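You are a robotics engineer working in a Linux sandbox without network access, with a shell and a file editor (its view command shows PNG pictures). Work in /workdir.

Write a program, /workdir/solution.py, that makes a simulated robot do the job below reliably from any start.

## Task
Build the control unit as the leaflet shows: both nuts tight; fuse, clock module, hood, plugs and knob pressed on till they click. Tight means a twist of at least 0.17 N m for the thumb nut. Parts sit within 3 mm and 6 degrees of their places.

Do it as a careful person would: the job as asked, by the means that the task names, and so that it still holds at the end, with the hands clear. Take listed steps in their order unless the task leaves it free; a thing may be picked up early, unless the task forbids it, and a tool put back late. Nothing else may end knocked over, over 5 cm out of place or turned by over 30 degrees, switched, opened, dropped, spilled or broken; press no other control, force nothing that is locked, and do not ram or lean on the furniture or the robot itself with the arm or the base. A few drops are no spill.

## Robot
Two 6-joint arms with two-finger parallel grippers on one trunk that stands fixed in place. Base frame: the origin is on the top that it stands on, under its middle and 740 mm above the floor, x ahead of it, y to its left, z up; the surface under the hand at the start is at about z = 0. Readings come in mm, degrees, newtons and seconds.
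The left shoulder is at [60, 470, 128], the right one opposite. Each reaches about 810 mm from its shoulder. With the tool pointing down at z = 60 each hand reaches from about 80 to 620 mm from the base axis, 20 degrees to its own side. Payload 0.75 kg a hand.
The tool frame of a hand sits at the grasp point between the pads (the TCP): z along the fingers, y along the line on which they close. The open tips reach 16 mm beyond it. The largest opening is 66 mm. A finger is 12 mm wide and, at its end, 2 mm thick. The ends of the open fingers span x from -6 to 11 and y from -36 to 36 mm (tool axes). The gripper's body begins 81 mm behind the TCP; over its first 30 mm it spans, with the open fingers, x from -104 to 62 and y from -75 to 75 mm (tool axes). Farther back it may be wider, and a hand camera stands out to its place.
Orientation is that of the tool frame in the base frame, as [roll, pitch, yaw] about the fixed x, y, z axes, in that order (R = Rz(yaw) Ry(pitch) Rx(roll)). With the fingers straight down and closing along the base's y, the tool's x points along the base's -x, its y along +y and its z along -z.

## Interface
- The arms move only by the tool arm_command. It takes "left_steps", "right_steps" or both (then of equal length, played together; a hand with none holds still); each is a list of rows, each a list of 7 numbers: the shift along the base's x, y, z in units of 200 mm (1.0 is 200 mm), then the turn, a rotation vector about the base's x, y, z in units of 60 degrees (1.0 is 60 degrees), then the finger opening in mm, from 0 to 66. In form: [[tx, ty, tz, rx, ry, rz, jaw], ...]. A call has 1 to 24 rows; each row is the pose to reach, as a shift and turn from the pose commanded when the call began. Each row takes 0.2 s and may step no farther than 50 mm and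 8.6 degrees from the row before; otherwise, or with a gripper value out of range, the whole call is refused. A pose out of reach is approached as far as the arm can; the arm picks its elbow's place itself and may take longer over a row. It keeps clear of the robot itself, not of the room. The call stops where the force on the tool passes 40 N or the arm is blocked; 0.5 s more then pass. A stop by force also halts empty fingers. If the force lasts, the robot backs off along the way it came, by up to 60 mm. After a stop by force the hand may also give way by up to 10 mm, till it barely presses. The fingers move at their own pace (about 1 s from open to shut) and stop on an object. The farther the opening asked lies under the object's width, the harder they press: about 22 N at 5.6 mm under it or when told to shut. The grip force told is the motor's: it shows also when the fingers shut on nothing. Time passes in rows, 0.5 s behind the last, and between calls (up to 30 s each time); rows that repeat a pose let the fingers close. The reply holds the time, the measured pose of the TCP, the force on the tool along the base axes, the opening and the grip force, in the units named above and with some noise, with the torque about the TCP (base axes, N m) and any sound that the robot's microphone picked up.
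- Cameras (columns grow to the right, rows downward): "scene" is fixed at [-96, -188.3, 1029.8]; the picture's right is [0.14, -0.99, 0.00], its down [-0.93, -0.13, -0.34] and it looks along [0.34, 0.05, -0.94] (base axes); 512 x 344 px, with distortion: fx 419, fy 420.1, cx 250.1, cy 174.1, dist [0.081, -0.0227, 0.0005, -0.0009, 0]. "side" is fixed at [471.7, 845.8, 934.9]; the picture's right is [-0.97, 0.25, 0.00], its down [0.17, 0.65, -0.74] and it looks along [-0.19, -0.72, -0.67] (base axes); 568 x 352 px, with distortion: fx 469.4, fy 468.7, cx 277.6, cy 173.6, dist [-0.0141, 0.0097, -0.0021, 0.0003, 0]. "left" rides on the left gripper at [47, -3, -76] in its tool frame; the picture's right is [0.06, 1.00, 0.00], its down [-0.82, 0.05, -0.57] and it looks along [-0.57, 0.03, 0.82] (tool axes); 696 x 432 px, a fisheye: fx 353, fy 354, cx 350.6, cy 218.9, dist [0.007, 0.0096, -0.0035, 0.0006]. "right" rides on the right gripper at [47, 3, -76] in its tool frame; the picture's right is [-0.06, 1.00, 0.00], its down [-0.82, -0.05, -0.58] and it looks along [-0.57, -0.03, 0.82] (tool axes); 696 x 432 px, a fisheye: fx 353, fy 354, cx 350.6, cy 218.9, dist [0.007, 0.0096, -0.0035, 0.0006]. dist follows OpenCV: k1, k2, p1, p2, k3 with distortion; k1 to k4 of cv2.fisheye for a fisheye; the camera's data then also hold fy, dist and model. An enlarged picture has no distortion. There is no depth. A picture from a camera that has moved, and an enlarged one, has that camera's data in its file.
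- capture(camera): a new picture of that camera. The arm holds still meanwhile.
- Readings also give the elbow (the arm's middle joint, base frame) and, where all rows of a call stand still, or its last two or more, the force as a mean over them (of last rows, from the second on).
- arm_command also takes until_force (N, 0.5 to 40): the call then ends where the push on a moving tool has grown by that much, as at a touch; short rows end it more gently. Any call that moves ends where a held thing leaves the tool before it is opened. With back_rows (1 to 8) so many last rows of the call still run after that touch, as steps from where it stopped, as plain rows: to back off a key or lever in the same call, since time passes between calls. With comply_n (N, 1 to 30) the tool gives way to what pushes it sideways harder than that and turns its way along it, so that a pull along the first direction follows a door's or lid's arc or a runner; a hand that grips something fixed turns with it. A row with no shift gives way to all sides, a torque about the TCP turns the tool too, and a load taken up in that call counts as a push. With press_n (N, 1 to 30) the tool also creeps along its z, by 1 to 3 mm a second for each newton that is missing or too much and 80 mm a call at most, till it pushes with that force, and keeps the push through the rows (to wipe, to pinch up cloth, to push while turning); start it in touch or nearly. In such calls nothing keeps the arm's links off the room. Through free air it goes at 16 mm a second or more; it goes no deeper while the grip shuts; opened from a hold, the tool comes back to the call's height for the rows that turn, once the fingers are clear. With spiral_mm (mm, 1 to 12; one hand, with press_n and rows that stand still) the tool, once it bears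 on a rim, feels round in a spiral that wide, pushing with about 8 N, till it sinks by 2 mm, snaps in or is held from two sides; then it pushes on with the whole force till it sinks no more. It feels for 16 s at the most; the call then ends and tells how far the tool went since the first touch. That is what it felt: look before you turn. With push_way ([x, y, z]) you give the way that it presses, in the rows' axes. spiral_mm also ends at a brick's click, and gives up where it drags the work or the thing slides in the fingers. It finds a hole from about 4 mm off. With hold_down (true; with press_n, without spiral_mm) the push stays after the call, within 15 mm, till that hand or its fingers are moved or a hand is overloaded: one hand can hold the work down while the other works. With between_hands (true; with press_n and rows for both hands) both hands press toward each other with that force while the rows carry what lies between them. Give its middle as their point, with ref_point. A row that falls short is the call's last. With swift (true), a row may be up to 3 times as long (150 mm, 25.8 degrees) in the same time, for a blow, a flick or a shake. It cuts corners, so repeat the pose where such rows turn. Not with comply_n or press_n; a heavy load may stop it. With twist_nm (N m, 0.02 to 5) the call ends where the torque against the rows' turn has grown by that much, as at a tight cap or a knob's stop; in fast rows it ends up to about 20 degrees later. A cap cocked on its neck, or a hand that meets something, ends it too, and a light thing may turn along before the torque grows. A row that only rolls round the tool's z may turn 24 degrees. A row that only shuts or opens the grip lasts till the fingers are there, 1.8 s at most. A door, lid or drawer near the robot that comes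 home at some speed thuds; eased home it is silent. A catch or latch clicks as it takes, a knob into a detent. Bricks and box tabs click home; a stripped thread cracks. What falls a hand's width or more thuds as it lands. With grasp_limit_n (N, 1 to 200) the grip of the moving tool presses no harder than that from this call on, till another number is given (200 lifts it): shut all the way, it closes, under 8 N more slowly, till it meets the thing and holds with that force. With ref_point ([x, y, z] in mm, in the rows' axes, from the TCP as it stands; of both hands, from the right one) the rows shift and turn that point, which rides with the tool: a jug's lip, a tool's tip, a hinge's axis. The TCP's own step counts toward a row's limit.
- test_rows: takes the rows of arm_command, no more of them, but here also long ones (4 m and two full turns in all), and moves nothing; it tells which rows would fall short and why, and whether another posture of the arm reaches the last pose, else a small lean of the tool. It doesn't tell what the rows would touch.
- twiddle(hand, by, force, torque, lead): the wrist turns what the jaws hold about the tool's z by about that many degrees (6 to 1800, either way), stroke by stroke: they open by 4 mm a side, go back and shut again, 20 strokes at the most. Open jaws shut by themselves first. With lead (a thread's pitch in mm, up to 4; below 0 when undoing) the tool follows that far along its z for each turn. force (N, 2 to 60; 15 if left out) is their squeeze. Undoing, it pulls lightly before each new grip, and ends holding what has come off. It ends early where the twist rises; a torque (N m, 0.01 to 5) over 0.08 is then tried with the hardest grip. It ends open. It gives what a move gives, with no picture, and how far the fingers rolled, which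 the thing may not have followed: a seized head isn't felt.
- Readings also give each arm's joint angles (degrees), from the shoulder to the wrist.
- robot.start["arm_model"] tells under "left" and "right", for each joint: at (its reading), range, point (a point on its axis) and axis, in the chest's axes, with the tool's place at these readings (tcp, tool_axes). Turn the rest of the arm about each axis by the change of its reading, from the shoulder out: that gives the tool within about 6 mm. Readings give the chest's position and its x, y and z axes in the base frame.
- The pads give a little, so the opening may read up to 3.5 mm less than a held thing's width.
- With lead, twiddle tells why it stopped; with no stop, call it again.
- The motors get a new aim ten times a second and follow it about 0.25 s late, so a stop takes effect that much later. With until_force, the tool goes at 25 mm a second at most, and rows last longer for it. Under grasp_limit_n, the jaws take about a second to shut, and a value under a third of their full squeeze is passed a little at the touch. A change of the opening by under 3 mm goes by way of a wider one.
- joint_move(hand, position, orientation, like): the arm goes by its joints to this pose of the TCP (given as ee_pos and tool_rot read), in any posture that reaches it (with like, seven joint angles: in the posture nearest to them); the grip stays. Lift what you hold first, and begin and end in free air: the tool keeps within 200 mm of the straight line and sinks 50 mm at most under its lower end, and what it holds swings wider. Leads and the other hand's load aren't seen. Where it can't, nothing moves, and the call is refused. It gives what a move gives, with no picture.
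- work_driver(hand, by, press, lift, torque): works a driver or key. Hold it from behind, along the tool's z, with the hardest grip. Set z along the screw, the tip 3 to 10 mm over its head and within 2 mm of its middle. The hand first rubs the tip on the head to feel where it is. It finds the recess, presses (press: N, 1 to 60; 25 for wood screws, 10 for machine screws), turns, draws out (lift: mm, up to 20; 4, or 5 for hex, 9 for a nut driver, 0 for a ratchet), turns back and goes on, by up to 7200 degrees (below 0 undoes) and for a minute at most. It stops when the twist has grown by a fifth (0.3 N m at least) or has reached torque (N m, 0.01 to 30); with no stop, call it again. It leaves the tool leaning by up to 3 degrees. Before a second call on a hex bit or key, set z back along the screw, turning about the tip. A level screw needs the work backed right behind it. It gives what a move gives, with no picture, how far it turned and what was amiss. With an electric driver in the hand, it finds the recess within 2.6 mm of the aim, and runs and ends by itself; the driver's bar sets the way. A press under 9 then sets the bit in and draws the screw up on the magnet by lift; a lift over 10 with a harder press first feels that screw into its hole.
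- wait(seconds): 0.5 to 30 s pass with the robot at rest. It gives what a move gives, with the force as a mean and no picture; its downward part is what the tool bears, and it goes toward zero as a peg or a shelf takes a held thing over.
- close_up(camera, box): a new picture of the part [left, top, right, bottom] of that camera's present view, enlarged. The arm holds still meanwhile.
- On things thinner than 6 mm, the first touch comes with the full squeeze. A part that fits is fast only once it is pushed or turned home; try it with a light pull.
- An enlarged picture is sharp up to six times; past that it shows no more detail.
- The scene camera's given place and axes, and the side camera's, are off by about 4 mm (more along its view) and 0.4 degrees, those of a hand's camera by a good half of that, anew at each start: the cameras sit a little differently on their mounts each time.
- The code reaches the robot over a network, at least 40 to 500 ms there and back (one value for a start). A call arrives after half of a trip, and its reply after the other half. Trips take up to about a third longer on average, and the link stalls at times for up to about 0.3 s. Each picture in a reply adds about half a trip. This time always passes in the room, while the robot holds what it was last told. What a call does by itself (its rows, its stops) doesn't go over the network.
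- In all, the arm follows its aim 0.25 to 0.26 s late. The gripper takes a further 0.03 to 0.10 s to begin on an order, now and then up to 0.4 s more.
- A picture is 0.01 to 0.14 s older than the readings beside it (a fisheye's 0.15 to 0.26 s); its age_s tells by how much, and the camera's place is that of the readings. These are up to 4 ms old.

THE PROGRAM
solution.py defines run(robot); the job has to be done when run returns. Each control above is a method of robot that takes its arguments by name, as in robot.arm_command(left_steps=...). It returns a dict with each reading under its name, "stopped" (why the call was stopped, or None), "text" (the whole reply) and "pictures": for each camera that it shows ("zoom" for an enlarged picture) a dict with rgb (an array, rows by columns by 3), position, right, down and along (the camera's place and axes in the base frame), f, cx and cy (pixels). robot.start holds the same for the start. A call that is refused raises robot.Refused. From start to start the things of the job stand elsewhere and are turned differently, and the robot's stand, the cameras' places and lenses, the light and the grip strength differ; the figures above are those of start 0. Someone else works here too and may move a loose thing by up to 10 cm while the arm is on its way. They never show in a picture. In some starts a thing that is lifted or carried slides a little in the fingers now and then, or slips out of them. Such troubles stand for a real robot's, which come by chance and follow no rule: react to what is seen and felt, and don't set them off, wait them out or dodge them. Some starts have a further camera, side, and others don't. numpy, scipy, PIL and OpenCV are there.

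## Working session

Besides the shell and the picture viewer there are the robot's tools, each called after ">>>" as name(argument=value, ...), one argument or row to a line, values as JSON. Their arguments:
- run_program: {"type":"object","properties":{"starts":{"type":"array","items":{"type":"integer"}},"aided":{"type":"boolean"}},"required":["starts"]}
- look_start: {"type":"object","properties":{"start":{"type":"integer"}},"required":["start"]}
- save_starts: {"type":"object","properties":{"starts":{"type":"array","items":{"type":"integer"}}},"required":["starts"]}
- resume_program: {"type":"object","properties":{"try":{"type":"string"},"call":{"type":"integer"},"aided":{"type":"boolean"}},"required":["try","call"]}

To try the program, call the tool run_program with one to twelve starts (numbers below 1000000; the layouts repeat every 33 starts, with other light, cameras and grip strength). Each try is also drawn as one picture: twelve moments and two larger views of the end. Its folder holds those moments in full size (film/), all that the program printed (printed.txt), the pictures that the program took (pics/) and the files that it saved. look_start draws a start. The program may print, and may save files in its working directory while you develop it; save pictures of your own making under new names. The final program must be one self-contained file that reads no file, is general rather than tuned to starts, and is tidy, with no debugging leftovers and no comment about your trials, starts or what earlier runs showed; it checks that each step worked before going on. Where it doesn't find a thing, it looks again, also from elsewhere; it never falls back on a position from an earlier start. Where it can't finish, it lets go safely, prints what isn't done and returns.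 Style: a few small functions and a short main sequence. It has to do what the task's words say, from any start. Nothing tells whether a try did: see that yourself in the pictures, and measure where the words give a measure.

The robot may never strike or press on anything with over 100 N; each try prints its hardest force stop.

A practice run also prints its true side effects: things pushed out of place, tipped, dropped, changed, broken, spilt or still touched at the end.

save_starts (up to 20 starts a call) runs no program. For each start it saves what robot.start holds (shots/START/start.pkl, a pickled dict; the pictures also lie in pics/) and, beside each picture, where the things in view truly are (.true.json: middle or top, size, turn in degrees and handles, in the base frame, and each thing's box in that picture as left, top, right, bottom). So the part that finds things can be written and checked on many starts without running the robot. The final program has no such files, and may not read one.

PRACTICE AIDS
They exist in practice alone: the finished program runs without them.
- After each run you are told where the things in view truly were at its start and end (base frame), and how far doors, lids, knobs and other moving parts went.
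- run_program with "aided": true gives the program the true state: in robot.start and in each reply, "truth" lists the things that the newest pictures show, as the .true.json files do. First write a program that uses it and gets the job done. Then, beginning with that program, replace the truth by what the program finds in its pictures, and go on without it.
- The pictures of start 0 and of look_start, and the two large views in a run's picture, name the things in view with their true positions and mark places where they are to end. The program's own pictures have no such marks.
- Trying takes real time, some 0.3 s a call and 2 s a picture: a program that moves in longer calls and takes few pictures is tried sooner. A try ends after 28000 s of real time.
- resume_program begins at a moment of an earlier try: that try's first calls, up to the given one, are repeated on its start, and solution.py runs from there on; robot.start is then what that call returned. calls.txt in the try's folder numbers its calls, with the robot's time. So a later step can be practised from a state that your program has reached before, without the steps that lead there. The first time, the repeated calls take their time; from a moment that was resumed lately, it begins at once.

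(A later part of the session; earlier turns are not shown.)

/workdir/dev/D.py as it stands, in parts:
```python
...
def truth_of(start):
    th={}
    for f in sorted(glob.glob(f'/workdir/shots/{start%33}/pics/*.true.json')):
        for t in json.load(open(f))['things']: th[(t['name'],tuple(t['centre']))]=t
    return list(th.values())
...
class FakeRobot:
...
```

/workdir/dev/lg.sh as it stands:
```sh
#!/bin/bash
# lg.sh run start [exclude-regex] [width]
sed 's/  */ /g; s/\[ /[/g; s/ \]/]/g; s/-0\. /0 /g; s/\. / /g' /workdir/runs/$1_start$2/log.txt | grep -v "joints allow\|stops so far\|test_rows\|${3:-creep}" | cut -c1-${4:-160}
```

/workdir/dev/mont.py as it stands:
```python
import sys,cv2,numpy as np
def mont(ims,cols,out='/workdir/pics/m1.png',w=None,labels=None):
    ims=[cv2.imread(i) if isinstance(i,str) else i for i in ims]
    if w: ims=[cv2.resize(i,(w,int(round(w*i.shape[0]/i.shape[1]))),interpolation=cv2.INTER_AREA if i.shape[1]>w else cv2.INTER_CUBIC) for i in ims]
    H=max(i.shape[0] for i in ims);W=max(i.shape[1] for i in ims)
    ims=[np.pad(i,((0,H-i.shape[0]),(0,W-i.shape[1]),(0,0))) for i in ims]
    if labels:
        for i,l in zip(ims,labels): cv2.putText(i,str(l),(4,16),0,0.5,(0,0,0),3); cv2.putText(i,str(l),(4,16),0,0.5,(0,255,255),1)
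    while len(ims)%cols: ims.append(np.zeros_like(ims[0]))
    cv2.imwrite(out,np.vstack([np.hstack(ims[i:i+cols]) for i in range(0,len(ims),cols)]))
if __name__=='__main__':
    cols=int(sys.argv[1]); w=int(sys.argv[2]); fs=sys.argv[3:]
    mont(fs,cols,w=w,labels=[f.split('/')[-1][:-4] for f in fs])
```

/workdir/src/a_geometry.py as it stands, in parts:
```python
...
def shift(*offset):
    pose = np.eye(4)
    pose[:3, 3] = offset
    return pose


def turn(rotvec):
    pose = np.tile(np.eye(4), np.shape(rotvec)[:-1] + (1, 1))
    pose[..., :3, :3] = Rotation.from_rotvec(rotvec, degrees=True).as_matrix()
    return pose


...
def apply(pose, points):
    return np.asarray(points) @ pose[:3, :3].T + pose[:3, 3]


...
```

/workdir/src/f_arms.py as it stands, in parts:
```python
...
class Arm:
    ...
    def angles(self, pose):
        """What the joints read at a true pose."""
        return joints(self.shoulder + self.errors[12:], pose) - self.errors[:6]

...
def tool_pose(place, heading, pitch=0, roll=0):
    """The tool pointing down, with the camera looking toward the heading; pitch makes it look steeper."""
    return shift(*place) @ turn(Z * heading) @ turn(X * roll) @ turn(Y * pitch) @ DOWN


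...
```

```bash
cd /workdir && for s in 1 5; do echo "== $s"; dev/lg.sh 023 $s "creep\|bear" | grep -A400 "^checkpoint 9" | sed '/^checkpoint 11/q' | grep -v "examine\|hover\|shut\|guide\| grip\|pressed" | cut -c1-120; done
```

```text
== 1
checkpoint 9 call 607 clock 945.50
in hand [-0.2 0.4 -0.2 0.5 -0.9 -0.1] 0.83 22.90 [p78]
track [-0.2 0 0.1 0.1 -0.2 -0.1] 0.79 [p79]
 close in 0.84 [0.5 -1.1 0.4 1.3 -0.1 -0.1]
 close in 0.78 [-0.2 0.7 -0.7 0 0 0.2]
in hand [0.4 0.1 0.6 0.2 -0.1 0.2] 0.78 22.80 [p80]
probe [0.6 0.3 5.4 0.3 -0.2 -0.] [2.8 2.8] [-0.4, 0.4, 10.4]
home 5.41 [-0.4, 0.4, 10.4]
track [0 -0.1 -0.3 -0.2 0.1 0.4] 0.73 [p81]
placed [0.2 -0.4 5.8 0.3 1.4 -1.8] 0.85 0.64 [p82]
track [0.3 0.6 -0.1 0 0.1 0.1] 0.72 [p83]
nut 330 [0.3 -0.4 5.3 -0.1 0 0.] 0.76 base:99.0 nut:-144.0:76.0 nut:101.0:21.0 [p84]
 rolled 328.33 -2.00 [-0.9, 1.8, 6.8] 0.120
track [-0.8 -0.5 0.3 0 -0.2 0.9] 0.61 [p85]
nut 330 [0.2 -0.5 4.1 -0.1 0.1 -0.] 0.79 base:99.0 nut:-112.0:75.0 nut:101.0:21.0 [p86]
 rolled 329.31 -1.58 [-0.8, 1.9, 7.0] 0.040
track [1.8 -0.3 -0.1 0 0.1 -0.9] 0.60 [p87]
nut 330 [0.1 -0.5 3.4 -0.2 0.1 0.] 0.81 base:98.0 nut:-82.0:74.0 nut:101.0:21.0 [p88]
 rolled 329.37 -1.17 [-0.2, -1.8, 5.3] 0.080
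track [0.8 0 0.1 -0.1 0.1 -0.7] 0.64 [p89]
nut 330 [0.1 -0.4 2.5 -0.2 0 0.] 0.76 base:97.0 nut:-51.0:73.0 nut:101.0:21.0 [p90]
 rolled 329.32 -1.19 [-2.0, -1.3, 5.4] 0.100
track [0.4 0.1 0 0 0.1 -0.1] 0.64 [p91]
nut 330 [0.1 -0.5 1.2 0 0 0.] 0.80 base:97.0 nut:-20.0:72.0 nut:101.0:21.0 [p92]
 rolled 328.98 -1.29 [-0.4, 2.7, 9.9] 0.040
track [-0.4 -2.4 -0.1 -0.1 0 0.7] 0.63 [p93]
nut 330 [0.1 -0.4 0.7 -0.2 -0.2 0.] 0.78 base:98.0 nut:12.0:72.0 nut:101.0:21.0 [p94]
 crept 315.14 -1.23 [-1.1, -0.6, 11.8] 0.080
track [0.1 0.3 -0.2 -0.1 0 0.4] 0.64 [p95]
nut 330 [0.1 -0.3 -0.2 -0.1 0 0.] 0.81 base:98.0 nut:58.0:71.0 nut:101.0:21.0 [p96]
 crept 211.15 -1.42 [-0.1, -1.6, 12.7] 0.210
 tighten 213.84 -1.52 [-0.6, -5.4, 18.1] 0.180
 tighten 216.87 -1.52 [-0.9, -2.5, 19.2] 0.240
 tighten 220.24 -1.53 [-0.7, -3.1, 18.5] 0.240
 tighten 223.13 -1.62 [0.0, -3.9, 18.2] 0.240
 tighten 225.87 -1.62 [-1.4, -3.1, 18.5] 0.260
 tighten 228.92 -1.62 [-1.8, -1.9, 17.7] 0.310
track [1.5 1.1 0.4 0 0.2 -1.5] 0.73 [p97]
placed [-0.1 -0.7 -0.7 -1.3 -0.2 -1.8] 0.78 0.48 [p98]
checkpoint 10 call 768 clock 1208.00
in hand [0 0.4 1.1 0.3 -0.1 0.1] 0.87 22.60 [p101]
track [0.3 -0.7 -0.5 -0.2 0.1 -0.2] 0.82 [p102]
 close in 0.39 [0.4 0.3 -0.4 -0.1 0.3 0.2]
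in hand [-0.6 0 0 0 0.4 0.] 0.83 22.30 [p103]
probe [-0.7 -0.1 5 0.2 0.1 0.3] [3.2 3.2] [-1.1, -0.4, 10.5]
home 5.02 [-1.1, -0.4, 10.5]
track [-1.1 0.4 -0.5 -0.1 0.2 0.2] 0.48 0.18 0.28 0.33 0.26 0.26 0.26 0.32 0.30 [p104]
placed [-0.7 -1.3 4 0 0 -1.5] 0.80 0.78 [p105]
track [0.6 0.9 -0.3 0.2 -0.3 -0.1] 0.74 [p106]
nut 105 [-0.4 -0.3 5 0.2 -0.2 0.] 0.81 base:98.0 nut:-173.0:70.0 nut:85.0:76.0 [p107]
 rolled 104.78 -0.60 [0.2, 4.4, 5.9] 0.060
track [1.2 0.7 0.7 0.1 0.1 1.] 0.85 [p108]
nut 105 [-0.6 -0.5 4.5 0.3 -0.5 0.] 0.87 base:98.0 nut:-173.0:70.0 nut:-20.0:76.0 [p109]
 rolled 104.25 -0.29 [0.4, 3.8, 2.9] 0.090
track [-0.5 -0.2 -0.1 0 0 0.1] 0.85 [p110]
nut 105 [-0.4 -0.4 4 0.2 -0.5 0.] 0.86 base:98.0 nut:-173.0:70.0 nut:-123.0:76.0 [p111]
 rolled 104.67 -0.21 [-0.7, 6.5, 7.0] 0.120
track [-0.6 -0.2 -0.2 0 0 -0.6] 0.84 [p112]
nut 105 [-0.5 -0.3 3.7 0.3 -0.5 0.] 0.89 base:98.0 nut:-173.0:70.0 nut:131.0:75.0 [p113]
 rolled 104.51 -0.69 [1.2, 2.5, 2.7] 0.070
track [-1.1 0.1 0.1 0 0 -0.6] 0.84 [p114]
nut 105 [-0.6 -0.4 3.5 0.4 -0.3 -0.] 0.83 base:97.0 nut:-173.0:70.0 nut:27.0:75.0 [p115]
 rolled 104.75 -0.40 [-1.1, -1.7, 3.5] 0.100
track [-0.9 -0.2 0 0 -0.1 -0.6] 0.84 [p116]
nut 105 [-0.4 -0.4 3.1 0.2 -0.3 -0.] 0.86 base:97.0 nut:-174.0:70.0 nut:-78.0:75.0 [p117]
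 rolled 104.50 -0.60 [0.2, 2.3, 6.5] 0.110
track [0 -0.5 0 0 0.1 0.4] 0.82 [p118]
nut 105 [-0.4 -0.3 3 0.1 -0.3 0.] 0.84 base:97.0 nut:-174.0:70.0 nut:178.0:74.0 [p119]
 rolled 104.24 -0.89 [0.4, 1.3, 4.3] 0.040
track [-0.3 0.2 -0.1 0.1 0 -0.1] 0.84 [p120]
nut 105 [-0.5 -0.4 2.7 0.2 -0.4 0.] 0.84 base:97.0 nut:-174.0:70.0 nut:74.0:74.0 [p121]
 rolled 104.44 -0.30 [0.1, 1.4, 2.8] 0.060
track [-0.8 0 0 0 0 -0.6] 0.84 [p122]
nut 105 [-0.5 -0.3 2.4 0.2 -0.4 0.] 0.86 base:96.0 nut:-174.0:70.0 nut:-30.0:74.0 [p123]
 rolled 104.76 -0.60 [0.2, 1.6, 4.9] 0.040
track [0.7 0.2 0.2 0 -0.1 0.5] 0.86 [p124]
nut 105 [-0.5 -0.3 1.8 0.2 -0.3 0.] 0.87 base:96.0 nut:-174.0:70.0 nut:-136.0:74.0 [p125]
 rolled 105.08 -0.40 [0.2, -1.2, 6.3] 0.070
track [-0.3 -0.5 0 -0.1 0 0.] 0.84 [p126]
nut 105 [-0.4 -0.3 1.5 0.3 -0.2 0.] 0.85 base:96.0 nut:-174.0:70.0 nut:120.0:73.0 [p127]
 rolled 104.45 -0.61 [0.9, 1.7, 7.6] 0.080
track [0.5 0.6 -0.3 0 -0.2 0.5] 0.76 [p128]
nut 105 [-0.3 -0.3 1.9 0.2 -0.1 -0.] 0.81 base:96.0 nut:-174.0:70.0 nut:16.0:73.0 [p129]
 rolled 104.75 -0.71 [0.6, 3.0, 2.3] 0.060
track [-1.1 -0.5 0.4 0 0 -1.] 0.87 [p130]
nut 105 [-0.4 -0.2 0.9 0.3 -0.4 -0.] 0.89 base:96.0 nut:-174.0:70.0 nut:-88.0:73.0 [p131]
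 rolled 105.00 -0.31 [0.5, 2.2, 8.0] 0.040
track [-0.2 -0.6 0.1 0 0.1 0.3] 0.64 [p132]
nut 105 [-0.3 -0.5 1 0.1 -0.3 -0.] 0.75 base:96.0 nut:-174.0:70.0 nut:167.0:72.0 [p133]
 rolled 104.67 -0.50 [0.4, 0.7, 2.8] 0.070
track [-0.1 -0.1 -0.5 -0.1 0 0.] 0.77 [p134]
nut 105 [-0.4 -0.2 0.5 0.3 -0.1 0.] 0.82 base:96.0 nut:-174.0:70.0 nut:63.0:72.0 [p135]
 rolled 104.61 -0.81 [-1.5, 4.3, 6.4] 0.090
track [0 0 0 0 0 -0.2] 0.82 [p136]
nut 105 [-0.4 -0.3 0.1 0.1 -0.3 0.] 0.81 base:96.0 nut:-175.0:70.0 nut:-41.0:72.0 [p137]
 crept 89.66 -0.87 [-0.2, 0.4, 14.1] 0.050
track [-0.3 -0.6 -0.1 0 0.1 -0.] 0.63 [p138]
nut 105 [-0.3 -0.3 0.4 0.1 -0.4 -0.] 0.77 base:96.0 nut:-174.0:70.0 nut:-130.0:72.0 [p139]
 rolled 104.57 -0.69 [0.1, 1.2, 2.4] 0.050
track [-1.2 -0.3 0.2 0.1 0 -0.9] 0.85 [p140]
nut 105 [-0.4 -0.2 0 0 -0.5 0.] 0.84 base:95.0 nut:-176.0:70.0 nut:125.0:71.0 [p141]
 crept 89.47 -0.78 [-1.0, 9.0, 14.3] 0.100
TROUBLE nut: the nut does not get tight
survey tray:0.42 foam:0.51 rack:0.58 hood:0.52 gree:0.60 oran:0.55 knob:0.45 nut:0.18
track [-0.2 -0.5 -0.7 -0.2 0.4 -0.2] 0.64 [p142]
placed [-0.4 -0.7 -0.3 0 -0.4 1.9] 0.79 0.76 [p143]
track [0.4 0.9 0.4 0.1 -0.2 0.1] 0.77 [p144]
nut 105 [-0.4 -0.4 0 0.1 -0.1 -0.] 0.79 base:95.0 nut:-176.0:70.0 nut:36.0:71.0 [p145]
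 crept 90.80 -0.59 [0.0, 6.8, 7.8] 0.090
track [0.9 -0.2 0.2 0 0.1 1.] 0.84 [p146]
nut 105 [-0.5 -0.5 -0.7 0.3 -0.3 -0.] 0.86 base:95.0 nut:-175.0:70.0 nut:-54.0:71.0 [p147]
 crept 89.35 -0.80 [-0.7, 1.7, 12.8] 0.100
track [0.2 -0.7 0.1 0 0 0.1] 0.84 [p148]
nut 105 [-0.3 -0.3 -1.3 0.2 -0.4 0.] 0.85 base:95.0 nut:-175.0:70.0 nut:-143.0:70.0 [p149]
 ** stopped in row 15 (left hand): the torque grew by the amount asked; the commanded pose is now the measured one
 crept 67.88 -0.66 [1.5, -3.4, 1.3] -0.110
 tighten 69.53 -0.63 [-0.6, 1.3, 15.8] 0.280
 tighten 72.74 -0.63 [-0.5, 4.3, 12.7] 0.330
track [-1.1 -2.1 -0.4 0 0.1 -1.2] 0.78 [p150]
placed [-0.4 -0.7 -0.9 -1.5 0.4 -5.] 0.81 0.57 [p151]
checkpoint 11 call 1213 clock 1865.00
== 5
checkpoint 9 call 550 clock 797.00
in hand [-0.6 0.2 0.1 0.1 -0.4 0.1] 0.84 22.20 [p76]
track [0.3 0.7 0.6 0 0 -0.3] 0.58 [p77]
 close in 0.41 [-0.1 -0.4 0.2 0 -0.4 0.2]
in hand [-0.1 0 -0.1 0.6 -0.7 0.1] 0.76 22.20 [p78]
probe [0.2 0.7 4.6 -0.2 -1.1 0.2] [3.5 3.6] [6.7, 6.4, 7.5]
home 4.64 [6.7, 6.4, 7.5]
track [-0.4 0.5 -0.6 0 0 0.4] 0.73 [p79]
placed [-1 0.6 5.6 1.1 1.4 4.1] 0.68 0.63 [p80]
track [1.1 -0.3 -0.6 0.1 -0.2 -0.] 0.70 [p81]
nut 330 [-0.3 0.2 5.7 0 -0.2 -0.] 0.78 base:-172.0 nut:-150.0:7.0 nut:59.0:76.0 [p82]
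 rolled 329.14 -0.51 [6.8, 7.6, 4.3] 0.080
track [-6.3 6.8 -0.1 0 0 -1.1] 0.18 0.17 0.25 0.18 0.20 0.16 0.21 0.22 0.16 [p83]
TROUBLE nut: the unit is not where it was
survey tray:0.40 foam:0.45 rack:0.52 hood:0.50 nut:0.56 gree:0.53 oran:0.44 knob:0.35 nut:0.19
track [0.3 0.6 0.3 0.3 -0.1 0.1] 0.69 [p84]
placed [-1.4 -1.1 5.2 -7.8 4.8 -1.3] 0.70 0.63 [p85]
in hand [-1.4 0.2 0.3 0.4 -5.1 0.] 0.89 22.80 [p88]
track [-0.2 -0.7 0 0.2 0.2 -0.1] 0.64 [p89]
 close in 0.73 [0.3 -0.1 6.4 1.5 -0.9 -0.3]
 close in 1.15 [0 0.9 6.5 0.7 -0.8 -0.1]
 close in 1.26 [1.1 0.2 6.4 0.6 -0.1 -0.4]
 close in 1.74 [0.3 1.4 6.4 1 -0.6 -0.1]
 close in 1.43 [0.6 0.9 6.4 0.8 -0.7 -0.3]
in hand [0.3 0 -0.5 0.1 -1.6 0.1] 0.86 22.80 [p90]
probe [0.8 1.1 17.3 -0.8 -0.6 -0.3] [-9.1 -9.1] [2.6, 1.4, 9.7]
in hand [0 0.1 0.7 0 1.6 0.1] 0.87 22.40 [p91]
track [-0.1 0.9 0.4 0 0.1 0.2] 0.64 [p92]
 close in 2.29 [0.4 1.9 7.2 0.9 -0.9 -0.3]
 close in 1.76 [0.9 1 7.2 1 -0.4 -0.4]
 close in 2.54 [1.9 0.7 7.3 1.2 -0.9 -0.2]
 close in 1.89 [1.3 1 7.1 0.9 -0.1 -0.1]
 close in 1.62 [1.2 0.6 7.2 1.2 -0.4 0.4]
in hand [0 -0.1 0.1 -0.2 -1.4 0.1] 0.84 22.40 [p93]
probe [1.2 0.8 17.4 -0.1 -0.6 0.2] [-9.1 -9.2] [2.6, 2.9, 9.6]
in hand [-0.2 0 0.2 -0.1 -0.8 0.1] 0.85 22.40 [p94]
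track [0.9 0.2 -0.2 -0.1 0 0.4] 0.63 [p95]
 close in 2.26 [1 1.5 7.3 0.2 -0.7 -1.3]
 close in 0.89 [0.3 0.2 7.5 0.9 -1 -0.5]
 close in 2.28 [1 1.7 7 0.7 -0.2 -0.6]
 close in 2.01 [0.9 1.3 6.9 1 -0.7 0.2]
 close in 2.31 [0.8 1.6 7 1.3 -0.7 0.4]
in hand [0.1 0.1 -0.6 0.1 -0.7 0.2] 0.85 22.40 [p96]
probe [0.3 1.9 17.9 0.6 -0.6 0.2] [-9.5 -9.8] [1.4, 1.3, 12.1]
in hand [0.1 0 -0.1 -0.1 -0.5 0.2] 0.84 22.40 [p97]
track [0.2 0 -0.1 -0.1 0 0.3] 0.63 [p98]
 close in 2.20 [1.2 1.5 7.9 0.5 -0.6 -0.1]
 close in 1.60 [0.7 0.9 7.9 0.8 -0.8 -0.5]
 close in 2.01 [0.2 1.7 7.5 0.9 -0.1 -0.]
 close in 2.12 [1.1 1.2 7.6 0.9 -0.7 -0.8]
 close in 2.66 [1.5 1.7 7.5 0.6 -0.5 -0.5]
in hand [-0.1 0 -0.1 -0.1 -1.2 -0.] 0.85 22.40 [p99]
probe [1.7 0.9 17.9 -0.6 -0.7 -0.5] [-9.6 -9.7] [-0.2, -1.7, 15.3]
in hand [0 0.1 0 0.1 0.7 0.] 0.83 22.40 [p100]
track [0.5 1.1 0.2 0.1 0 0.3] 0.64 [p101]
 close in 2.55 [1.5 1 7.7 1.6 -0.5 -1.2]
 close in 2.69 [1.4 2 7.5 0.9 -0.3 -0.1]
 close in 2.48 [-0.9 2 7.7 1.1 -0.6 0.3]
 close in 2.71 [0.7 2.1 7.6 1 -0.9 -0.6]
 close in 2.74 [1.9 1.2 7.6 1.3 -0.5 -0.7]
in hand [0 0 0 0 0 0.] 0.85 22.40 [p102]
probe [2.8 1.6 17.9 1.4 -0.4 -0.7] [-9.6 -9.9] [2.1, 0.5, 11.0]
in hand [0 0 0 0.1 -0.1 0.1] 0.84 22.40 [p103]
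track [0.4 0.3 -0.1 0 0 0.5] 0.60 [p104]
 close in 2.63 [1 1.8 7.8 1.2 -0.5 -1.]
 close in 1.99 [1.3 0.9 7.9 1.4 -0.6 -0.]
 close in 2.82 [1 2.2 7.8 1.2 -0.6 0.1]
 close in 2.63 [0.9 2 7.8 0.9 -0.5 -0.4]
 close in 2.04 [0.9 1.4 7.9 1 -0.7 -0.1]
in hand [-0.1 -0.1 0.1 -0.1 -0.1 -0.1] 0.86 22.40 [p105]
probe [1 2.5 18.1 0.9 -0.8 -0.1] [-9.8 -10.1] [2.1, 2.4, 10.7]
TROUBLE nut: the nut does not go in
down [1 -0.4 0.3 0.2 0 0.2]
survey tray:0.40 foam:0.45 rack:0.53 hood:0.50 nut:0.59 gree:0.56 oran:0.46 knob:0.39 nut:0.20
track [0.7 0.7 0.2 0.2 -0.1 -0.3] 0.73 [p106]
placed [-1.6 -1.1 5.6 -6.8 5.2 0.9] 0.69 0.62 [p107]
 ** right hand out of reach, approached as far as the arm can: row 6 (row 6: the arm is stretched; short by 3.0 mm and 4
track [-0.1 -0.2 0.3 0.1 0 0.3] 0.69 [p108]
nut 330 [-0.2 0.3 4.1 0 -0.2 -0.] 0.78 base:166.0 nut:-134.0:7.0 nut:92.0:75.0 [p109]
 rolled 329.08 -1.89 [1.2, 0.8, 5.3] 0.060
 ** right hand out of reach, approached as far as the arm can: row 5 (row 5: the arm is stretched; short by 2.0 mm and 2
track [-2.8 -3.6 -1.1 0.2 0 0.3] 0.41 0.60 [p110]
nut 330 [-0.2 0.2 4 -0.1 0.1 -0.] 0.52 base:166.0 nut:-134.0:7.0 nut:124.0:74.0 [p111]
 rolled 329.18 4.72 [4.0, 3.1, 1.8] 0.210
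 ** right hand out of reach, approached as far as the arm can: row 6 (row 6: the arm is stretched; short by 2.0 mm and 1
track [-2.7 -14.5 0.4 0 0.1 -3.3] 0.17 0.17 0.12 0.15 0.13 0.14 0.17 0.15 0.33 [p112]
TROUBLE nut: the unit is not where it was
```

```bash
cd /workdir && dev/lg.sh 023 5 "zzz" 200 | grep -A14 "^nut 330" | cut -c1-170; cd runs/023_start5; python3 ../../dev/mont.py 4 400 p082* p083* p084* p085* p109* p110* p111* p112*
```

```text
nut 330 [-0.3 0.2 5.7 0 -0.2 -0.] 0.78 base:-172.0 nut:-150.0:7.0 nut:59.0:76.0 [p82]
 creep [0.7 -0.3 -18.8 -0.5 0.3 -0.2] [0.2 -0.7]
 creep [-0.1 0.8 -12.2 -0.4 0.2 -0.2] [0.5 0.6]
 creep [-0.6 0.6 -7.4 -0.6 0.3 -0.1] [0 0.8]
 creep [0 0.6 -0.3 -0.6 0.3 -0.1] [0.5 0.4]
 grip [-0.6 -0.3 0.3 0.6 -0.4 0.1] 22.80 [4.3, 4.0, 0.8] 0.070
 rolled 329.14 -0.51 [6.8, 7.6, 4.3] 0.080
track [-6.3 6.8 -0.1 0 0 -1.1] 0.18 0.17 0.25 0.18 0.20 0.16 0.21 0.22 0.16 [p83]
TROUBLE nut: the unit is not where it was
survey tray:0.40 foam:0.45 rack:0.52 hood:0.50 nut:0.56 gree:0.53 oran:0.44 knob:0.35 nut:0.19
track [0.3 0.6 0.3 0.3 -0.1 0.1] 0.69 [p84]
placed [-1.4 -1.1 5.2 -7.8 4.8 -1.3] 0.70 0.63 [p85]
examine right [-0.6 -0.4 -0.6 -0.6 1.9 -179.] tilt 1.30 0.50 0.51 o 0.88 [0 0 0.4] [p86]
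hover [0.5 1.1 0 0 0 -0.] 0.84 tilt 11.99 [-2.6 -4.9 19.6] [p87]
 creep [0 -0.6 -21.7 -0.3 -0.2 -0.2] [-0.6 -0.1]
--
nut 330 [-0.2 0.3 4.1 0 -0.2 -0.] 0.78 base:166.0 nut:-134.0:7.0 nut:92.0:75.0 [p109]
 creep [-0.6 1.2 -18.2 0 0.2 -0.3] [0.5 1.2]
 creep [-1 0.7 -12.9 0 0.2 -0.1] [-0.1 1.2]
 creep [-0.4 1.3 -4.7 0.2 0.2 0.] [0.7 1.1]
 creep [0 0.6 -0.5 0.2 0.1 0.] [0.4 0.4]
 grip [0 -0.2 0.3 -0.1 -0.1 -0.] 22.50 [0.8, 0.1, 3.7] 0.030
 rolled 329.08 -1.89 [1.2, 0.8, 5.3] 0.060
 ** right hand out of reach, approached as far as the arm can: row 5 (row 5: the arm is stretched; short by 2.0 mm and 21.0 degrees)
track [-2.8 -3.6 -1.1 0.2 0 0.3] 0.41 0.60 [p110]
nut 330 [-0.2 0.2 4 -0.1 0.1 -0.] 0.52 base:166.0 nut:-134.0:7.0 nut:124.0:74.0 [p111]
 creep [-3.7 0.5 -15.6 0.1 -3.1 -0.2] [-2 3.1]
 creep [-0.4 -0.2 -10.8 0 -3 -0.2] [-0.4 0.2]
 creep [-0.2 0.1 -5.2 0.1 -3.1 -0.2] [-0.1 0.2]
 creep [-0.3 -0.5 -2.6 0 -2.9 -0.1] [-0.6 -0.1]
 bear -1.52 [9.5, 10.4, 2.0]
 grip [-0.9 1.2 -1.8 0.1 2.8 0.2] 22.80 [9.9, 11.1, 0.5] 0.030
 rolled 329.18 4.72 [4.0, 3.1, 1.8] 0.210
 ** right hand out of reach, approached as far as the arm can: row 6 (row 6: the arm is stretched; short by 2.0 mm and 14.0 degrees)
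track [-2.7 -14.5 0.4 0 0.1 -3.3] 0.17 0.17 0.12 0.15 0.13 0.14 0.17 0.15 0.33 [p112]
TROUBLE nut: the unit is not where it was
```

View /workdir/pics/m1.png

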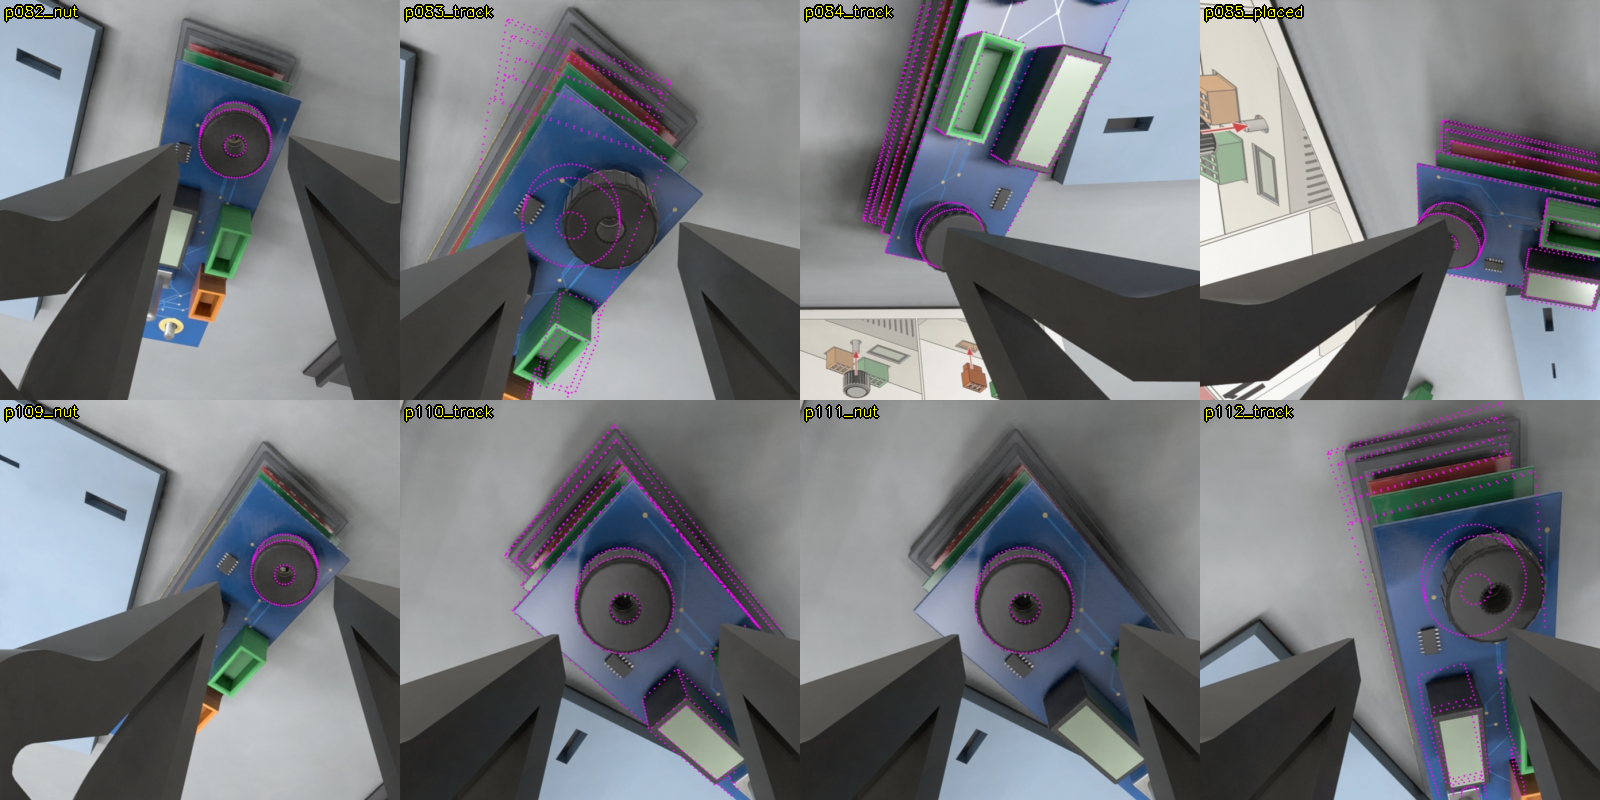

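```bash
cd /workdir && grep -c "stretched" runs/02[23]_start*/log.txt | grep -v ":0"; grep -h "out of reach" runs/02[23]_start*/log.txt | cut -c1-190 | head; python3 - <<'E'
import sys; sys.path[:0]=['/workdir/dev']
from D import *
for s in range(20):
    b=[t for t in truth_of(s) if t['name']=='control unit base'][0]
    T=shift(*b['centre'][:2],0)@turn(Z*b['yaw'])
    P=apply(T,[[*p,0] for p in POSTS])
    print(s,b['centre'][:2],b['yaw'],[(round(np.hypot(p[0]-60,p[1]-470)),round(np.hypot(p[0]-60,p[1]+470))) for p in P], 'mast',np.hypot(P[:,0],P[:,1]).round())
E
```

```text
runs/022_start2/log.txt:3
runs/022_start7/log.txt:1
runs/022_start9/log.txt:1
runs/023_start3/log.txt:2
runs/023_start5/log.txt:3
   ** right hand out of reach, approached as far as the arm can: row 13 (row 13: the arm is stretched; short by 6.0 mm and 8.0 degrees)
   ** right hand out of reach, approached as far as the arm can: row 13 (row 13: the arm is stretched; short by 3.0 mm and 3.0 degrees)
   ** right hand out of reach, approached as far as the arm can: row 12 (row 12: the arm is stretched; short by 3.0 mm and 8.0 degrees)
   ** left hand out of reach, approached as far as the arm can: row 3 (row 3: joint 6 at its end (1 is at the shoulder); short by 3.0 mm and 3.0 degrees)
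   ** left hand out of reach, approached as far as the arm can: row 3 (row 3: joint 6 at its end (1 is at the shoulder); short by 3.0 mm and 3.0 degrees)
   ** left hand out of reach, approached as far as the arm can: row 3 (row 3: joint 6 at its end (1 is at the shoulder); short by 2.0 mm and 3.0 degrees)
   ** left hand out of reach, approached as far as the arm can: row 3 (row 3: joint 6 at its end (1 is at the shoulder); short by 3.0 mm and 3.0 degrees)
   ** right hand out of reach, approached as far as the arm can: row 10 (row 10: the arm is stretched; short by 4.0 mm and 4.0 degrees)
   ** right hand out of reach, approached as far as the arm can: row 11 (row 11: the arm is stretched; short by 3.0 mm and 3.0 degrees)
   ** right hand out of reach, approached as far as the arm can: row 2 (row 2: the arm would meet the robot's body; short by 3.0 mm and 0.0 degrees)
0 [224.0, -34.0] 3.0 [(514, 448), (547, 497)] mast [166. 287.]
1 [113.0, -42.0] 98.0 [(577, 371), (453, 491)] mast [158. 103.]
2 [387.0, -97.0] 5.0 [(628, 456), (680, 544)] mast [340. 457.]
3 [260.0, -43.0] -88.0 [(494, 529), (610, 419)] mast [262. 285.]
4 [264.0, -51.0] -98.0 [(508, 526), (616, 409)] mast [276. 282.]
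5 [364.0, -66.0] -172.0 [(644, 549), (599, 462)] mast [430. 313.]
6 [244.0, -42.0] -83.0 [(485, 522), (605, 415)] mast [240. 275.]
7 [292.0, -48.0] 90.0 [(624, 427), (510, 535)] mast [309. 289.]
8 [243.0, -109.0] -16.0 [(573, 401), (641, 424)] mast [205. 327.]
9 [262.0, -72.0] 152.0 [(628, 446), (536, 449)] mast [332. 211.]
10 [248.0, -37.0] -115.0 [(501, 534), (588, 410)] mast [278. 244.]
11 [244.0, -46.0] -94.0 [(493, 522), (606, 405)] mast [252. 266.]
12 [248.0, -126.0] 128.0 [(684, 369), (568, 418)] mast [334. 222.]
13 [273.0, -9.0] -93.0 [(471, 567), (581, 452)] mast [284. 282.]
14 [169.0, -69.0] -174.0 [(562, 439), (551, 394)] mast [240. 133.]
15 [293.0, -107.0] -179.0 [(650, 466), (606, 398)] mast [371. 256.]
16 [272.0, -52.0] -95.0 [(511, 528), (620, 413)] mast [281. 293.]
17 [265.0, -50.0] -90.0 [(503, 525), (618, 414)] mast [268. 290.]
18 [156.0, -12.0] -156.0 [(485, 505), (512, 432)] mast [214. 108.]
19 [271.0, -55.0] 90.0 [(623, 410), (508, 520)] mast [292. 268.]
```

```bash
cd /workdir && for s in 11 12 13; do echo "== $s"; dev/lg.sh 023 $s "creep\|bear" | tail -42 | cut -c1-170 | grep -v "^track\|guide" | tail -32; done
```

```text
== 11
checkpoint 1 call 97 clock 202.30
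examine left [0.1 0 0.5 -0.3 1 1.] tilt 90.79 0.80 0.80 o 0.83 [0 0 -0.3] [p8]
hover [-0.1 0 0 0 0 -0.1] 0.90 tilt 0.01 [0 13.7 18.4] [p9]
shut [-0.2 0.7 -0.3 -0.2 0.2 0.] 18.00 18.70
down [-0.5 0.1 1.6 0 0.1 -0.3]
examine right [-1 -1.1 1.1 -4 -0.6 -0.5] tilt 87.52 0.59 0.62 o 0.80 [0 0 -1.2] [p10]
hover [-1.4 1.6 0 0 0 0.2] 0.87 tilt 55.00 [0 14 21.7] [p11]
shut [-0.7 0.3 0.9 0.8 0.1 -0.] 17.90 18.70
in hand [0.6 0 0.4 -0.2 10.4 0.4] 0.84 17.90 [p12]
 close in 1.34 [0.4 1.1 1.1 0.5 -0.2 -0.2]
 close in 0.52 [0.6 -0.3 -0.1 0.2 0.3 -0.1]
in hand [-0.1 0 0.5 -0.2 -0.3 0.3] 0.86 17.90 [p14]
probe [1.4 3.7 5.3 1 -0.2 0.] [1.9 1.6] [-1.6, 1.0, 15.7]
in hand [-0.1 0 0.2 -0.1 -0.2 0.2] 0.87 17.90 [p15]
 close in 1.00 [-0.6 -0.9 -0.1 0.5 0.2 0.5]
 close in 0.71 [-0.6 -0.4 -0.4 0.3 0 -0.1]
in hand [0.1 0 0.1 0 -0.4 -0.3] 0.83 17.90 [p17]
probe [1.7 4.3 5 1.3 -0.6 0.5] [2.2 1.9] [-0.5, -0.3, 15.1]
home -2.33 [-2.0, -1.7, 26.8]
placed [-1 2.6 3.6 -2.1 0.7 1.3] 0.54 0.30 [p19]
TROUBLE fuse: the fuse is not home
survey tray:0.40 foam:0.54 rack:0.51 hood:0.61 logi:0.55 disp:0.53 oran:0.67 nut:0.66 spac:0.59 spac:0.59 cloc:0.58 spac:0.56 spac:0.56 gree:0.53 nut:0.48 knob:
placed [-1.9 7.8 1 7.9 1.6 -1.6] 0.60 0.37 [p21]
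strays 0.18 0.26 0.17 0.22 0.20 0.10 0.22 0.26 0.19 0.28 0.19 0.30
examine right [7.6 8.3 -6.7 72.9 -41.8 53.1] tilt 61.63 0.13 0.22 o 0.37 [0 0 3.7] [p22]
TROUBLE fuse: the fuse is not where it was
survey tray:0.44 foam:0.51 rack:0.47 hood:0.61 logi:0.52 disp:0.56 oran:0.67 nut:0.65 spac:0.59 cloc:0.58 spac:0.57 spac:0.56 spac:0.54 gree:0.53 knob:0.51 nut:
placed [-2.2 6.3 0.8 5.5 2 -2.1] 0.58 0.38 [p24]
strays 0.26 0.23 0.15 0.24 0.17 0.12 0.20 0.27 0.20 0.28 0.26 0.32
examine right [-0.2 -0.3 -3.2 7.8 32.9 0.3] tilt 82.90 0.14 0.45 o 0.60 [0 0 1.9] [p25]
hover [-0.5 0.9 0 0 0 -0.6] 0.52 tilt 20.00 [0 13.3 -5.8] [p26]
TROUBLE fuse: the fuse is not where it was
== 12
checkpoint 6 call 331 clock 612.60
examine right [0.7 0.1 -0.1 0 -0.4 3.] tilt 0.37 0.69 0.69 o 0.76 [0 0 -0.1] [p45]
hover [-0.4 0.2 0 0 0 -0.] 0.78 tilt 0.05 [-1 3.3 24.5] [p46]
shut [-0.6 0.4 -1.1 0.1 0.3 -0.3] 12.80 14
in hand [0.2 0.3 -0.1 0.2 0.2 0.] 0.76 12.80 [p47]
 close in 0.79 [-0.3 -0.8 1.4 0.1 -0.4 0.]
 close in 0.36 [-0.2 -0.3 -0.2 0.2 0.1 0.]
in hand [0.1 0 -0.1 -0.1 0.1 0.1] 0.75 12.80 [p49]
probe [0.1 -0.1 27.5 0.2 0.2 0.1] [4.2 4.3] [-0.9, 1.7, 1.9]
home -0.43 [-0.3, 0.7, 4.3]
placed [0 0.6 -0.6 -0.2 -0.4 6.7] 0.78 0.71 [p51]
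checkpoint 7 call 370 clock 677.40
examine right [0 -0.3 0.8 0.1 -0.3 4.6] tilt 0.36 0.64 0.64 o 0.71 [0 0 -0.9] [p52]
hover [0.5 0 0 0 -0.1 0.] 0.83 tilt 0.05 [-1 3.3 24.5] [p53]
shut [-0.2 1.2 -1.6 -0.1 -0.2 0.2] 12.50 14
in hand [0 0.2 -0.2 0 0.4 -0.] 0.69 12.40 [p54]
 close in 0.38 [-0.4 0 -0.8 -0.4 -0.4 -0.2]
in hand [0 0.1 -0.1 -0.1 -0.1 -0.] 0.74 12.40 [p56]
probe [-0.1 -0.2 27.5 -0.3 -0.4 -0.2] [4.3 4.3] [-1.1, 1.1, 2.5]
home -0.11 [-0.1, 0.5, 2.1]
placed [0.1 0.1 0 -0.4 0.3 -3.1] 0.78 0.66 [p58]
checkpoint 8 call 404 clock 731.80
examine right [-0.4 -0.5 0.1 -0.2 0.3 0.] tilt 1.44 0.59 o 0.69 [0 0 0.] [p59]
TROUBLE display board: there is no way to grasp the display board
survey tray:0.38 foam:0.47 rack:0.44 hood:0.50 disp:0.41 nut:0.59 gree:0.57 nut:0.55 oran:0.47 knob:0.35
placed [-2.6 -0.5 3.6 -5.6 3.6 -0.2] 0.11 0.00 [p61]
examine right [-0.1 -0.4 -0.1 -0.4 0.2 -0.4] tilt 1.32 0.55 o 0.67 [0 0 0.] [p62]
TROUBLE display board: there is no way to grasp the display board
survey tray:0.38 foam:0.48 rack:0.46 hood:0.50 disp:0.39 nut:0.58 gree:0.55 nut:0.53 oran:0.46 knob:0.35
placed [-2.4 -0.6 5 -3.5 4.4 0.] 0.11 0.00 [p64]
examine right [0.5 -0.2 -0.2 -0.4 0.5 -0.1] tilt 1.39 0.41 o 0.51 [0 0 0.] [p65]
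TROUBLE display board: there is no way to grasp the display board
== 13
TROUBLE supply board: the right arm was stopped: stopped in row 4 (right hand): the arm was blocked (upper arm on something outside); the commanded pose is now 
 ** the right upper arm leant on something, up to 10 N
 ** hardest press of base, trunk or arm so far: 41 N
 ** hardest press of base, trunk or arm so far: 41 N
 ** hardest press of base, trunk or arm so far: 41 N
 ** hardest press of base, trunk or arm so far: 41 N
 ** hardest press of base, trunk or arm so far: 41 N
 ** hardest press of base, trunk or arm so far: 41 N
 ** hardest press of base, trunk or arm so far: 41 N
 ** hardest press of base, trunk or arm so far: 41 N
 ** hardest press of base, trunk or arm so far: 41 N
 ** hardest press of base, trunk or arm so far: 41 N
 ** hardest press of base, trunk or arm so far: 41 N
 ** hardest press of base, trunk or arm so far: 41 N
 ** hardest press of base, trunk or arm so far: 41 N
 ** hardest press of base, trunk or arm so far: 41 N
 ** hardest press of base, trunk or arm so far: 41 N
 ** hardest press of base, trunk or arm so far: 41 N
 ** hardest press of base, trunk or arm so far: 41 N
 ** hardest press of base, trunk or arm so far: 41 N
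 ** hardest press of base, trunk or arm so far: 41 N
 ** hardest press of base, trunk or arm so far: 41 N
 ** hardest press of base, trunk or arm so far: 41 N
 ** hardest press of base, trunk or arm so far: 41 N
 ** hardest press of base, trunk or arm so far: 41 N
 ** hardest press of base, trunk or arm so far: 41 N
 ** hardest press of base, trunk or arm so far: 41 N
 ** hardest press of base, trunk or arm so far: 41 N
 ** the right upper arm leant on something, up to 37 N
 ** hardest press of base, trunk or arm so far: 41 N
 ** stopped in row 5 (right hand): the arm was blocked (upper arm on something outside); the commanded pose is now the measured one
TROUBLE supply board: the right arm was stopped: stopped in row 5 (right hand): the arm was blocked (upper arm on something outside); the commanded pose is now 
```

```bash
cd /workdir && dev/lg.sh 023 13 "hardest" | head -30; head -3 runs/023_start13/calls.txt | cut -c1-200; grep -n "blocked" runs/023_start13/calls.txt | cut -c1-250; grep -l "leant\|hardest press" runs/02[23]_start*/log.txt; ls runs/023_start13 runs/023_start13/film
```

```text
 ** the right upper arm leant on something, up to 42 N
 ** stopped in row 4 (right hand): the arm was blocked (upper arm on something outside); the commanded pose is now the measured one
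TROUBLE supply board: the right arm was stopped: stopped in row 4 (right hand): the arm was blocked (upper arm on something outside); the commanded pose is now 
 ** the right upper arm leant on something, up to 41 N
 ** stopped in row 4 (right hand): the arm was blocked (upper arm on something outside); the commanded pose is now the measured one
TROUBLE supply board: the right arm was stopped: stopped in row 4 (right hand): the arm was blocked (upper arm on something outside); the commanded pose is now 
 ** the right upper arm leant on something, up to 10 N
 ** the right upper arm leant on something, up to 37 N
 ** stopped in row 5 (right hand): the arm was blocked (upper arm on something outside); the commanded pose is now the measured one
TROUBLE supply board: the right arm was stopped: stopped in row 5 (right hand): the arm was blocked (upper arm on something outside); the commanded pose is now 
1 2.1 s arm_command
2 5.1 s arm_command
3 9.3 s arm_command
runs/023_start10/log.txt
runs/023_start13/log.txt
runs/023_start13:
calls.txt
film
film.png
log.txt
pics
printed.txt
solution.py

runs/023_start13/film:
00_0s.png
01_11s.png
02_33s.png
03_46s.png
04_58s.png
05_78s.png
06_91s.png
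07_110s.png
08_125s.png
09_140s.png
10_168s.png
11_188s.png
```

View /workdir/runs/023_start13/film.png

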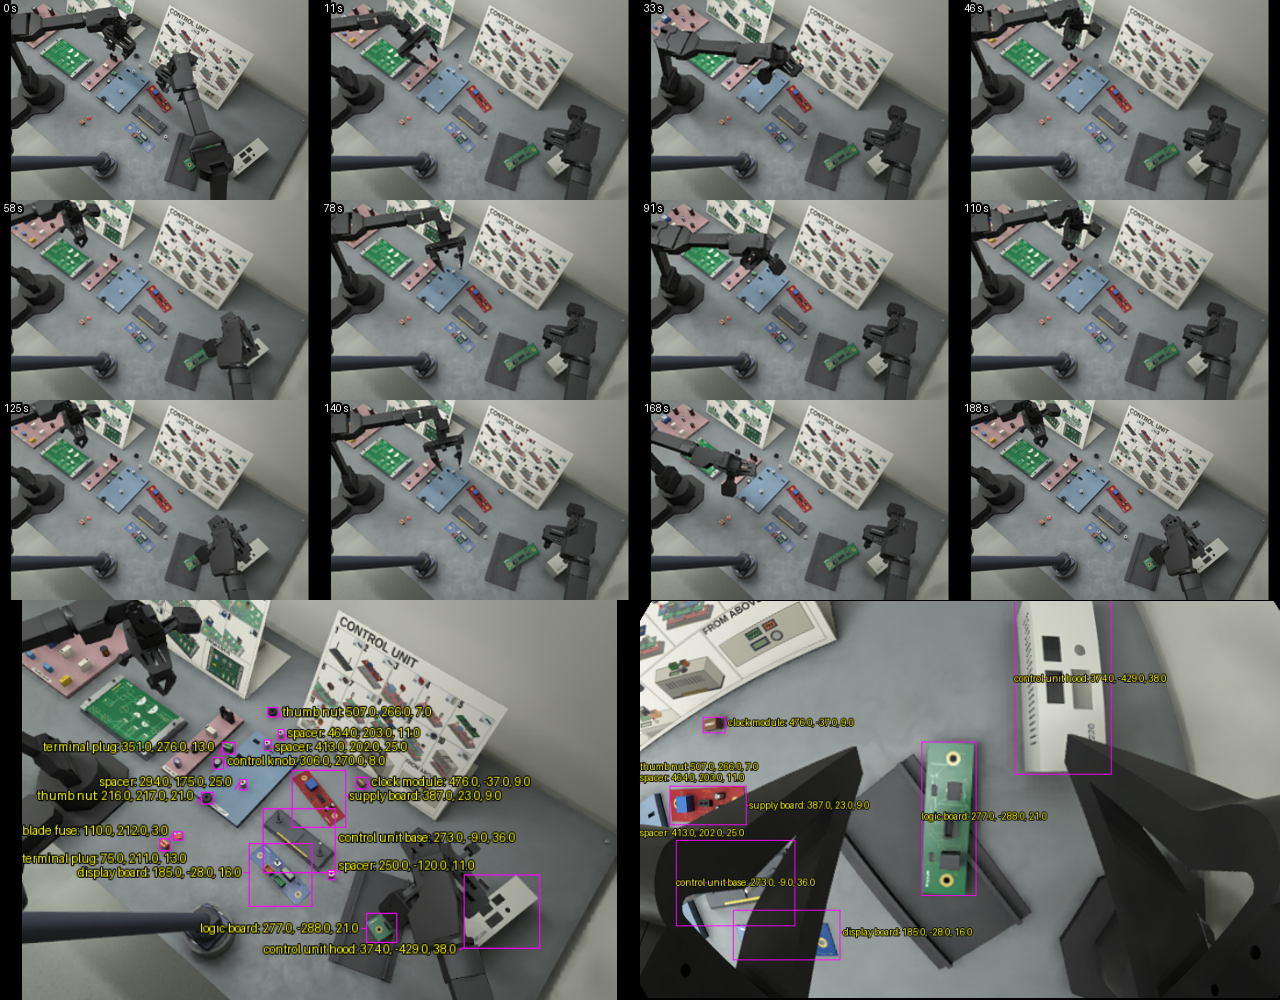

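```bash
cd /workdir && grep -n "leant\|hardest" runs/023_start10/log.txt | uniq -f1 | head -5; grep -B3 -m1 "leant" runs/023_start10/log.txt | cut -c1-150; sed -n 28,40p runs/023_start13/calls.txt; ls shots/13/pics shots/10/pics runs/023_start13/pics | head -40; python3 - <<'E'
import sys; sys.path[:0]=['/workdir/dev']
from D import *
for side in ('right','left'):
  a=Arm(FakeRobot(13),side)
  for st in SURVEY[side]:
    q=a.angles(tool_pose(st[:3],*st[3:])); el=a.shoulder+ (turn(Z*q[0])@turn(Y*q[1]))[:3,:3]@np.array([0,0,300.]); 
    print(side,st,q.round(0),el.round(0))
E
```

```text
1:   ** the right upper arm leant on something, up to 16 N
2:   ** the right upper arm leant on something, up to 20 N
3:   ** the right upper arm leant on something, up to 16 N
   ** the right upper arm leant on something, up to 16 N
28 46.9 s wait
29 47.2 s capture
30 49.8 s arm_command
31 52.2 s arm_command
32 53.5 s wait
33 53.8 s capture
34 57.8 s arm_command
35 59.1 s wait
36 59.4 s capture
37 61.1 s arm_command
38 62.6 s arm_command
39 67.4 s arm_command
40 68.4 s arm_command
runs/023_start13/pics:
000_left.json
000_left.png
000_right.json
000_right.png
000_scene.json
000_scene.png
000_side.json
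000_side.png
007_left.json
007_left.png
010_left.json
010_left.png
014_left.json
014_left.png
018_left.json
018_left.png
021_left.json
021_left.png
025_left.json
025_left.png
028_left.json
028_left.png
032_left.json
032_left.png
036_left.json
036_left.png
041_right.json
041_right.png
045_right.json
045_right.png
054_left.json
054_left.png
058_left.json
058_left.png
061_left.json
061_left.png
065_left.json
065_left.png
069_left.json
right (320, -330, 250, 60, 20, 0) [ 34.  -1.  89.  -9. 110. -28.] [  56. -473.  428.]
right (350, -370, 250, 150, 35, 0) [  39.  -21.  114.  -34.   76. -105.] [ -24. -539.  408.]
right (240, -270, 260, -170, 35, 0) [  70.  -32.  120.  -31.   75. -117.] [   5. -619.  383.]
right (290, -50, 260, -170, 35, -10) [  72.    6.   84.  -28.   67. -109.] [  70. -440.  426.]
right (300, -50, 230, -40, 30, -10) [ 48.  32.  48.  31. 108.  99.] [ 166. -350.  382.]
right (240, -300, 240, 20, 30, 10) [ 32.  -5.  99.  16. 113.  12.] [  39. -483.  427.]
right (180, -280, 260, 10, 20, -15) [ 54. -10.  99.   4. 116.  48.] [  30. -512.  423.]
right (300, -460, 260, -140, 35, 10) [-17. -42. 126.  26.  70. 116.] [-133. -410.  349.]
right (400, -380, 240, -120, 30, 10) [  4. -18. 112.  22.  62. 115.] [ -31. -476.  414.]
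left (310, 220, 240, 80, 35, -20) [-31. -20. 117. -32.  56. -93.] [-30. 523. 409.]
left (320, 110, 260, 50, 35, -10) [-39.   8.  81. -35.  83. -84.] [ 93. 443. 425.]
left (220, 60, 250, 0, 30, -20) [-53.  15.  73. -35.  95. -50.] [107. 407. 417.]
left (340, 110, 240, -50, 5, 10) [-56.  25.  53.  10. 108.  -4.] [131. 363. 399.]
left (310, 180, 260, -90, 25, 10) [-60.  15.  68.  22. 113.  34.] [ 99. 403. 418.]
left (380, 50, 260, 170, 35, 0) [-63.  19.  66.  28.  75. 125.] [104. 385. 412.]
left (280, 20, 250, 165, 25, 10) [-70.  13.  73.  16.  72. 121.] [ 83. 408. 421.]
left (250, 200, 210, -150, 25, 0) [-69.  -5. 102.  25.  87.  78.] [ 52. 492. 427.]
left (380, 280, 220, -60, 10, 0) [-33.   8.  82.   5.  99.  27.] [ 96. 446. 425.]
```

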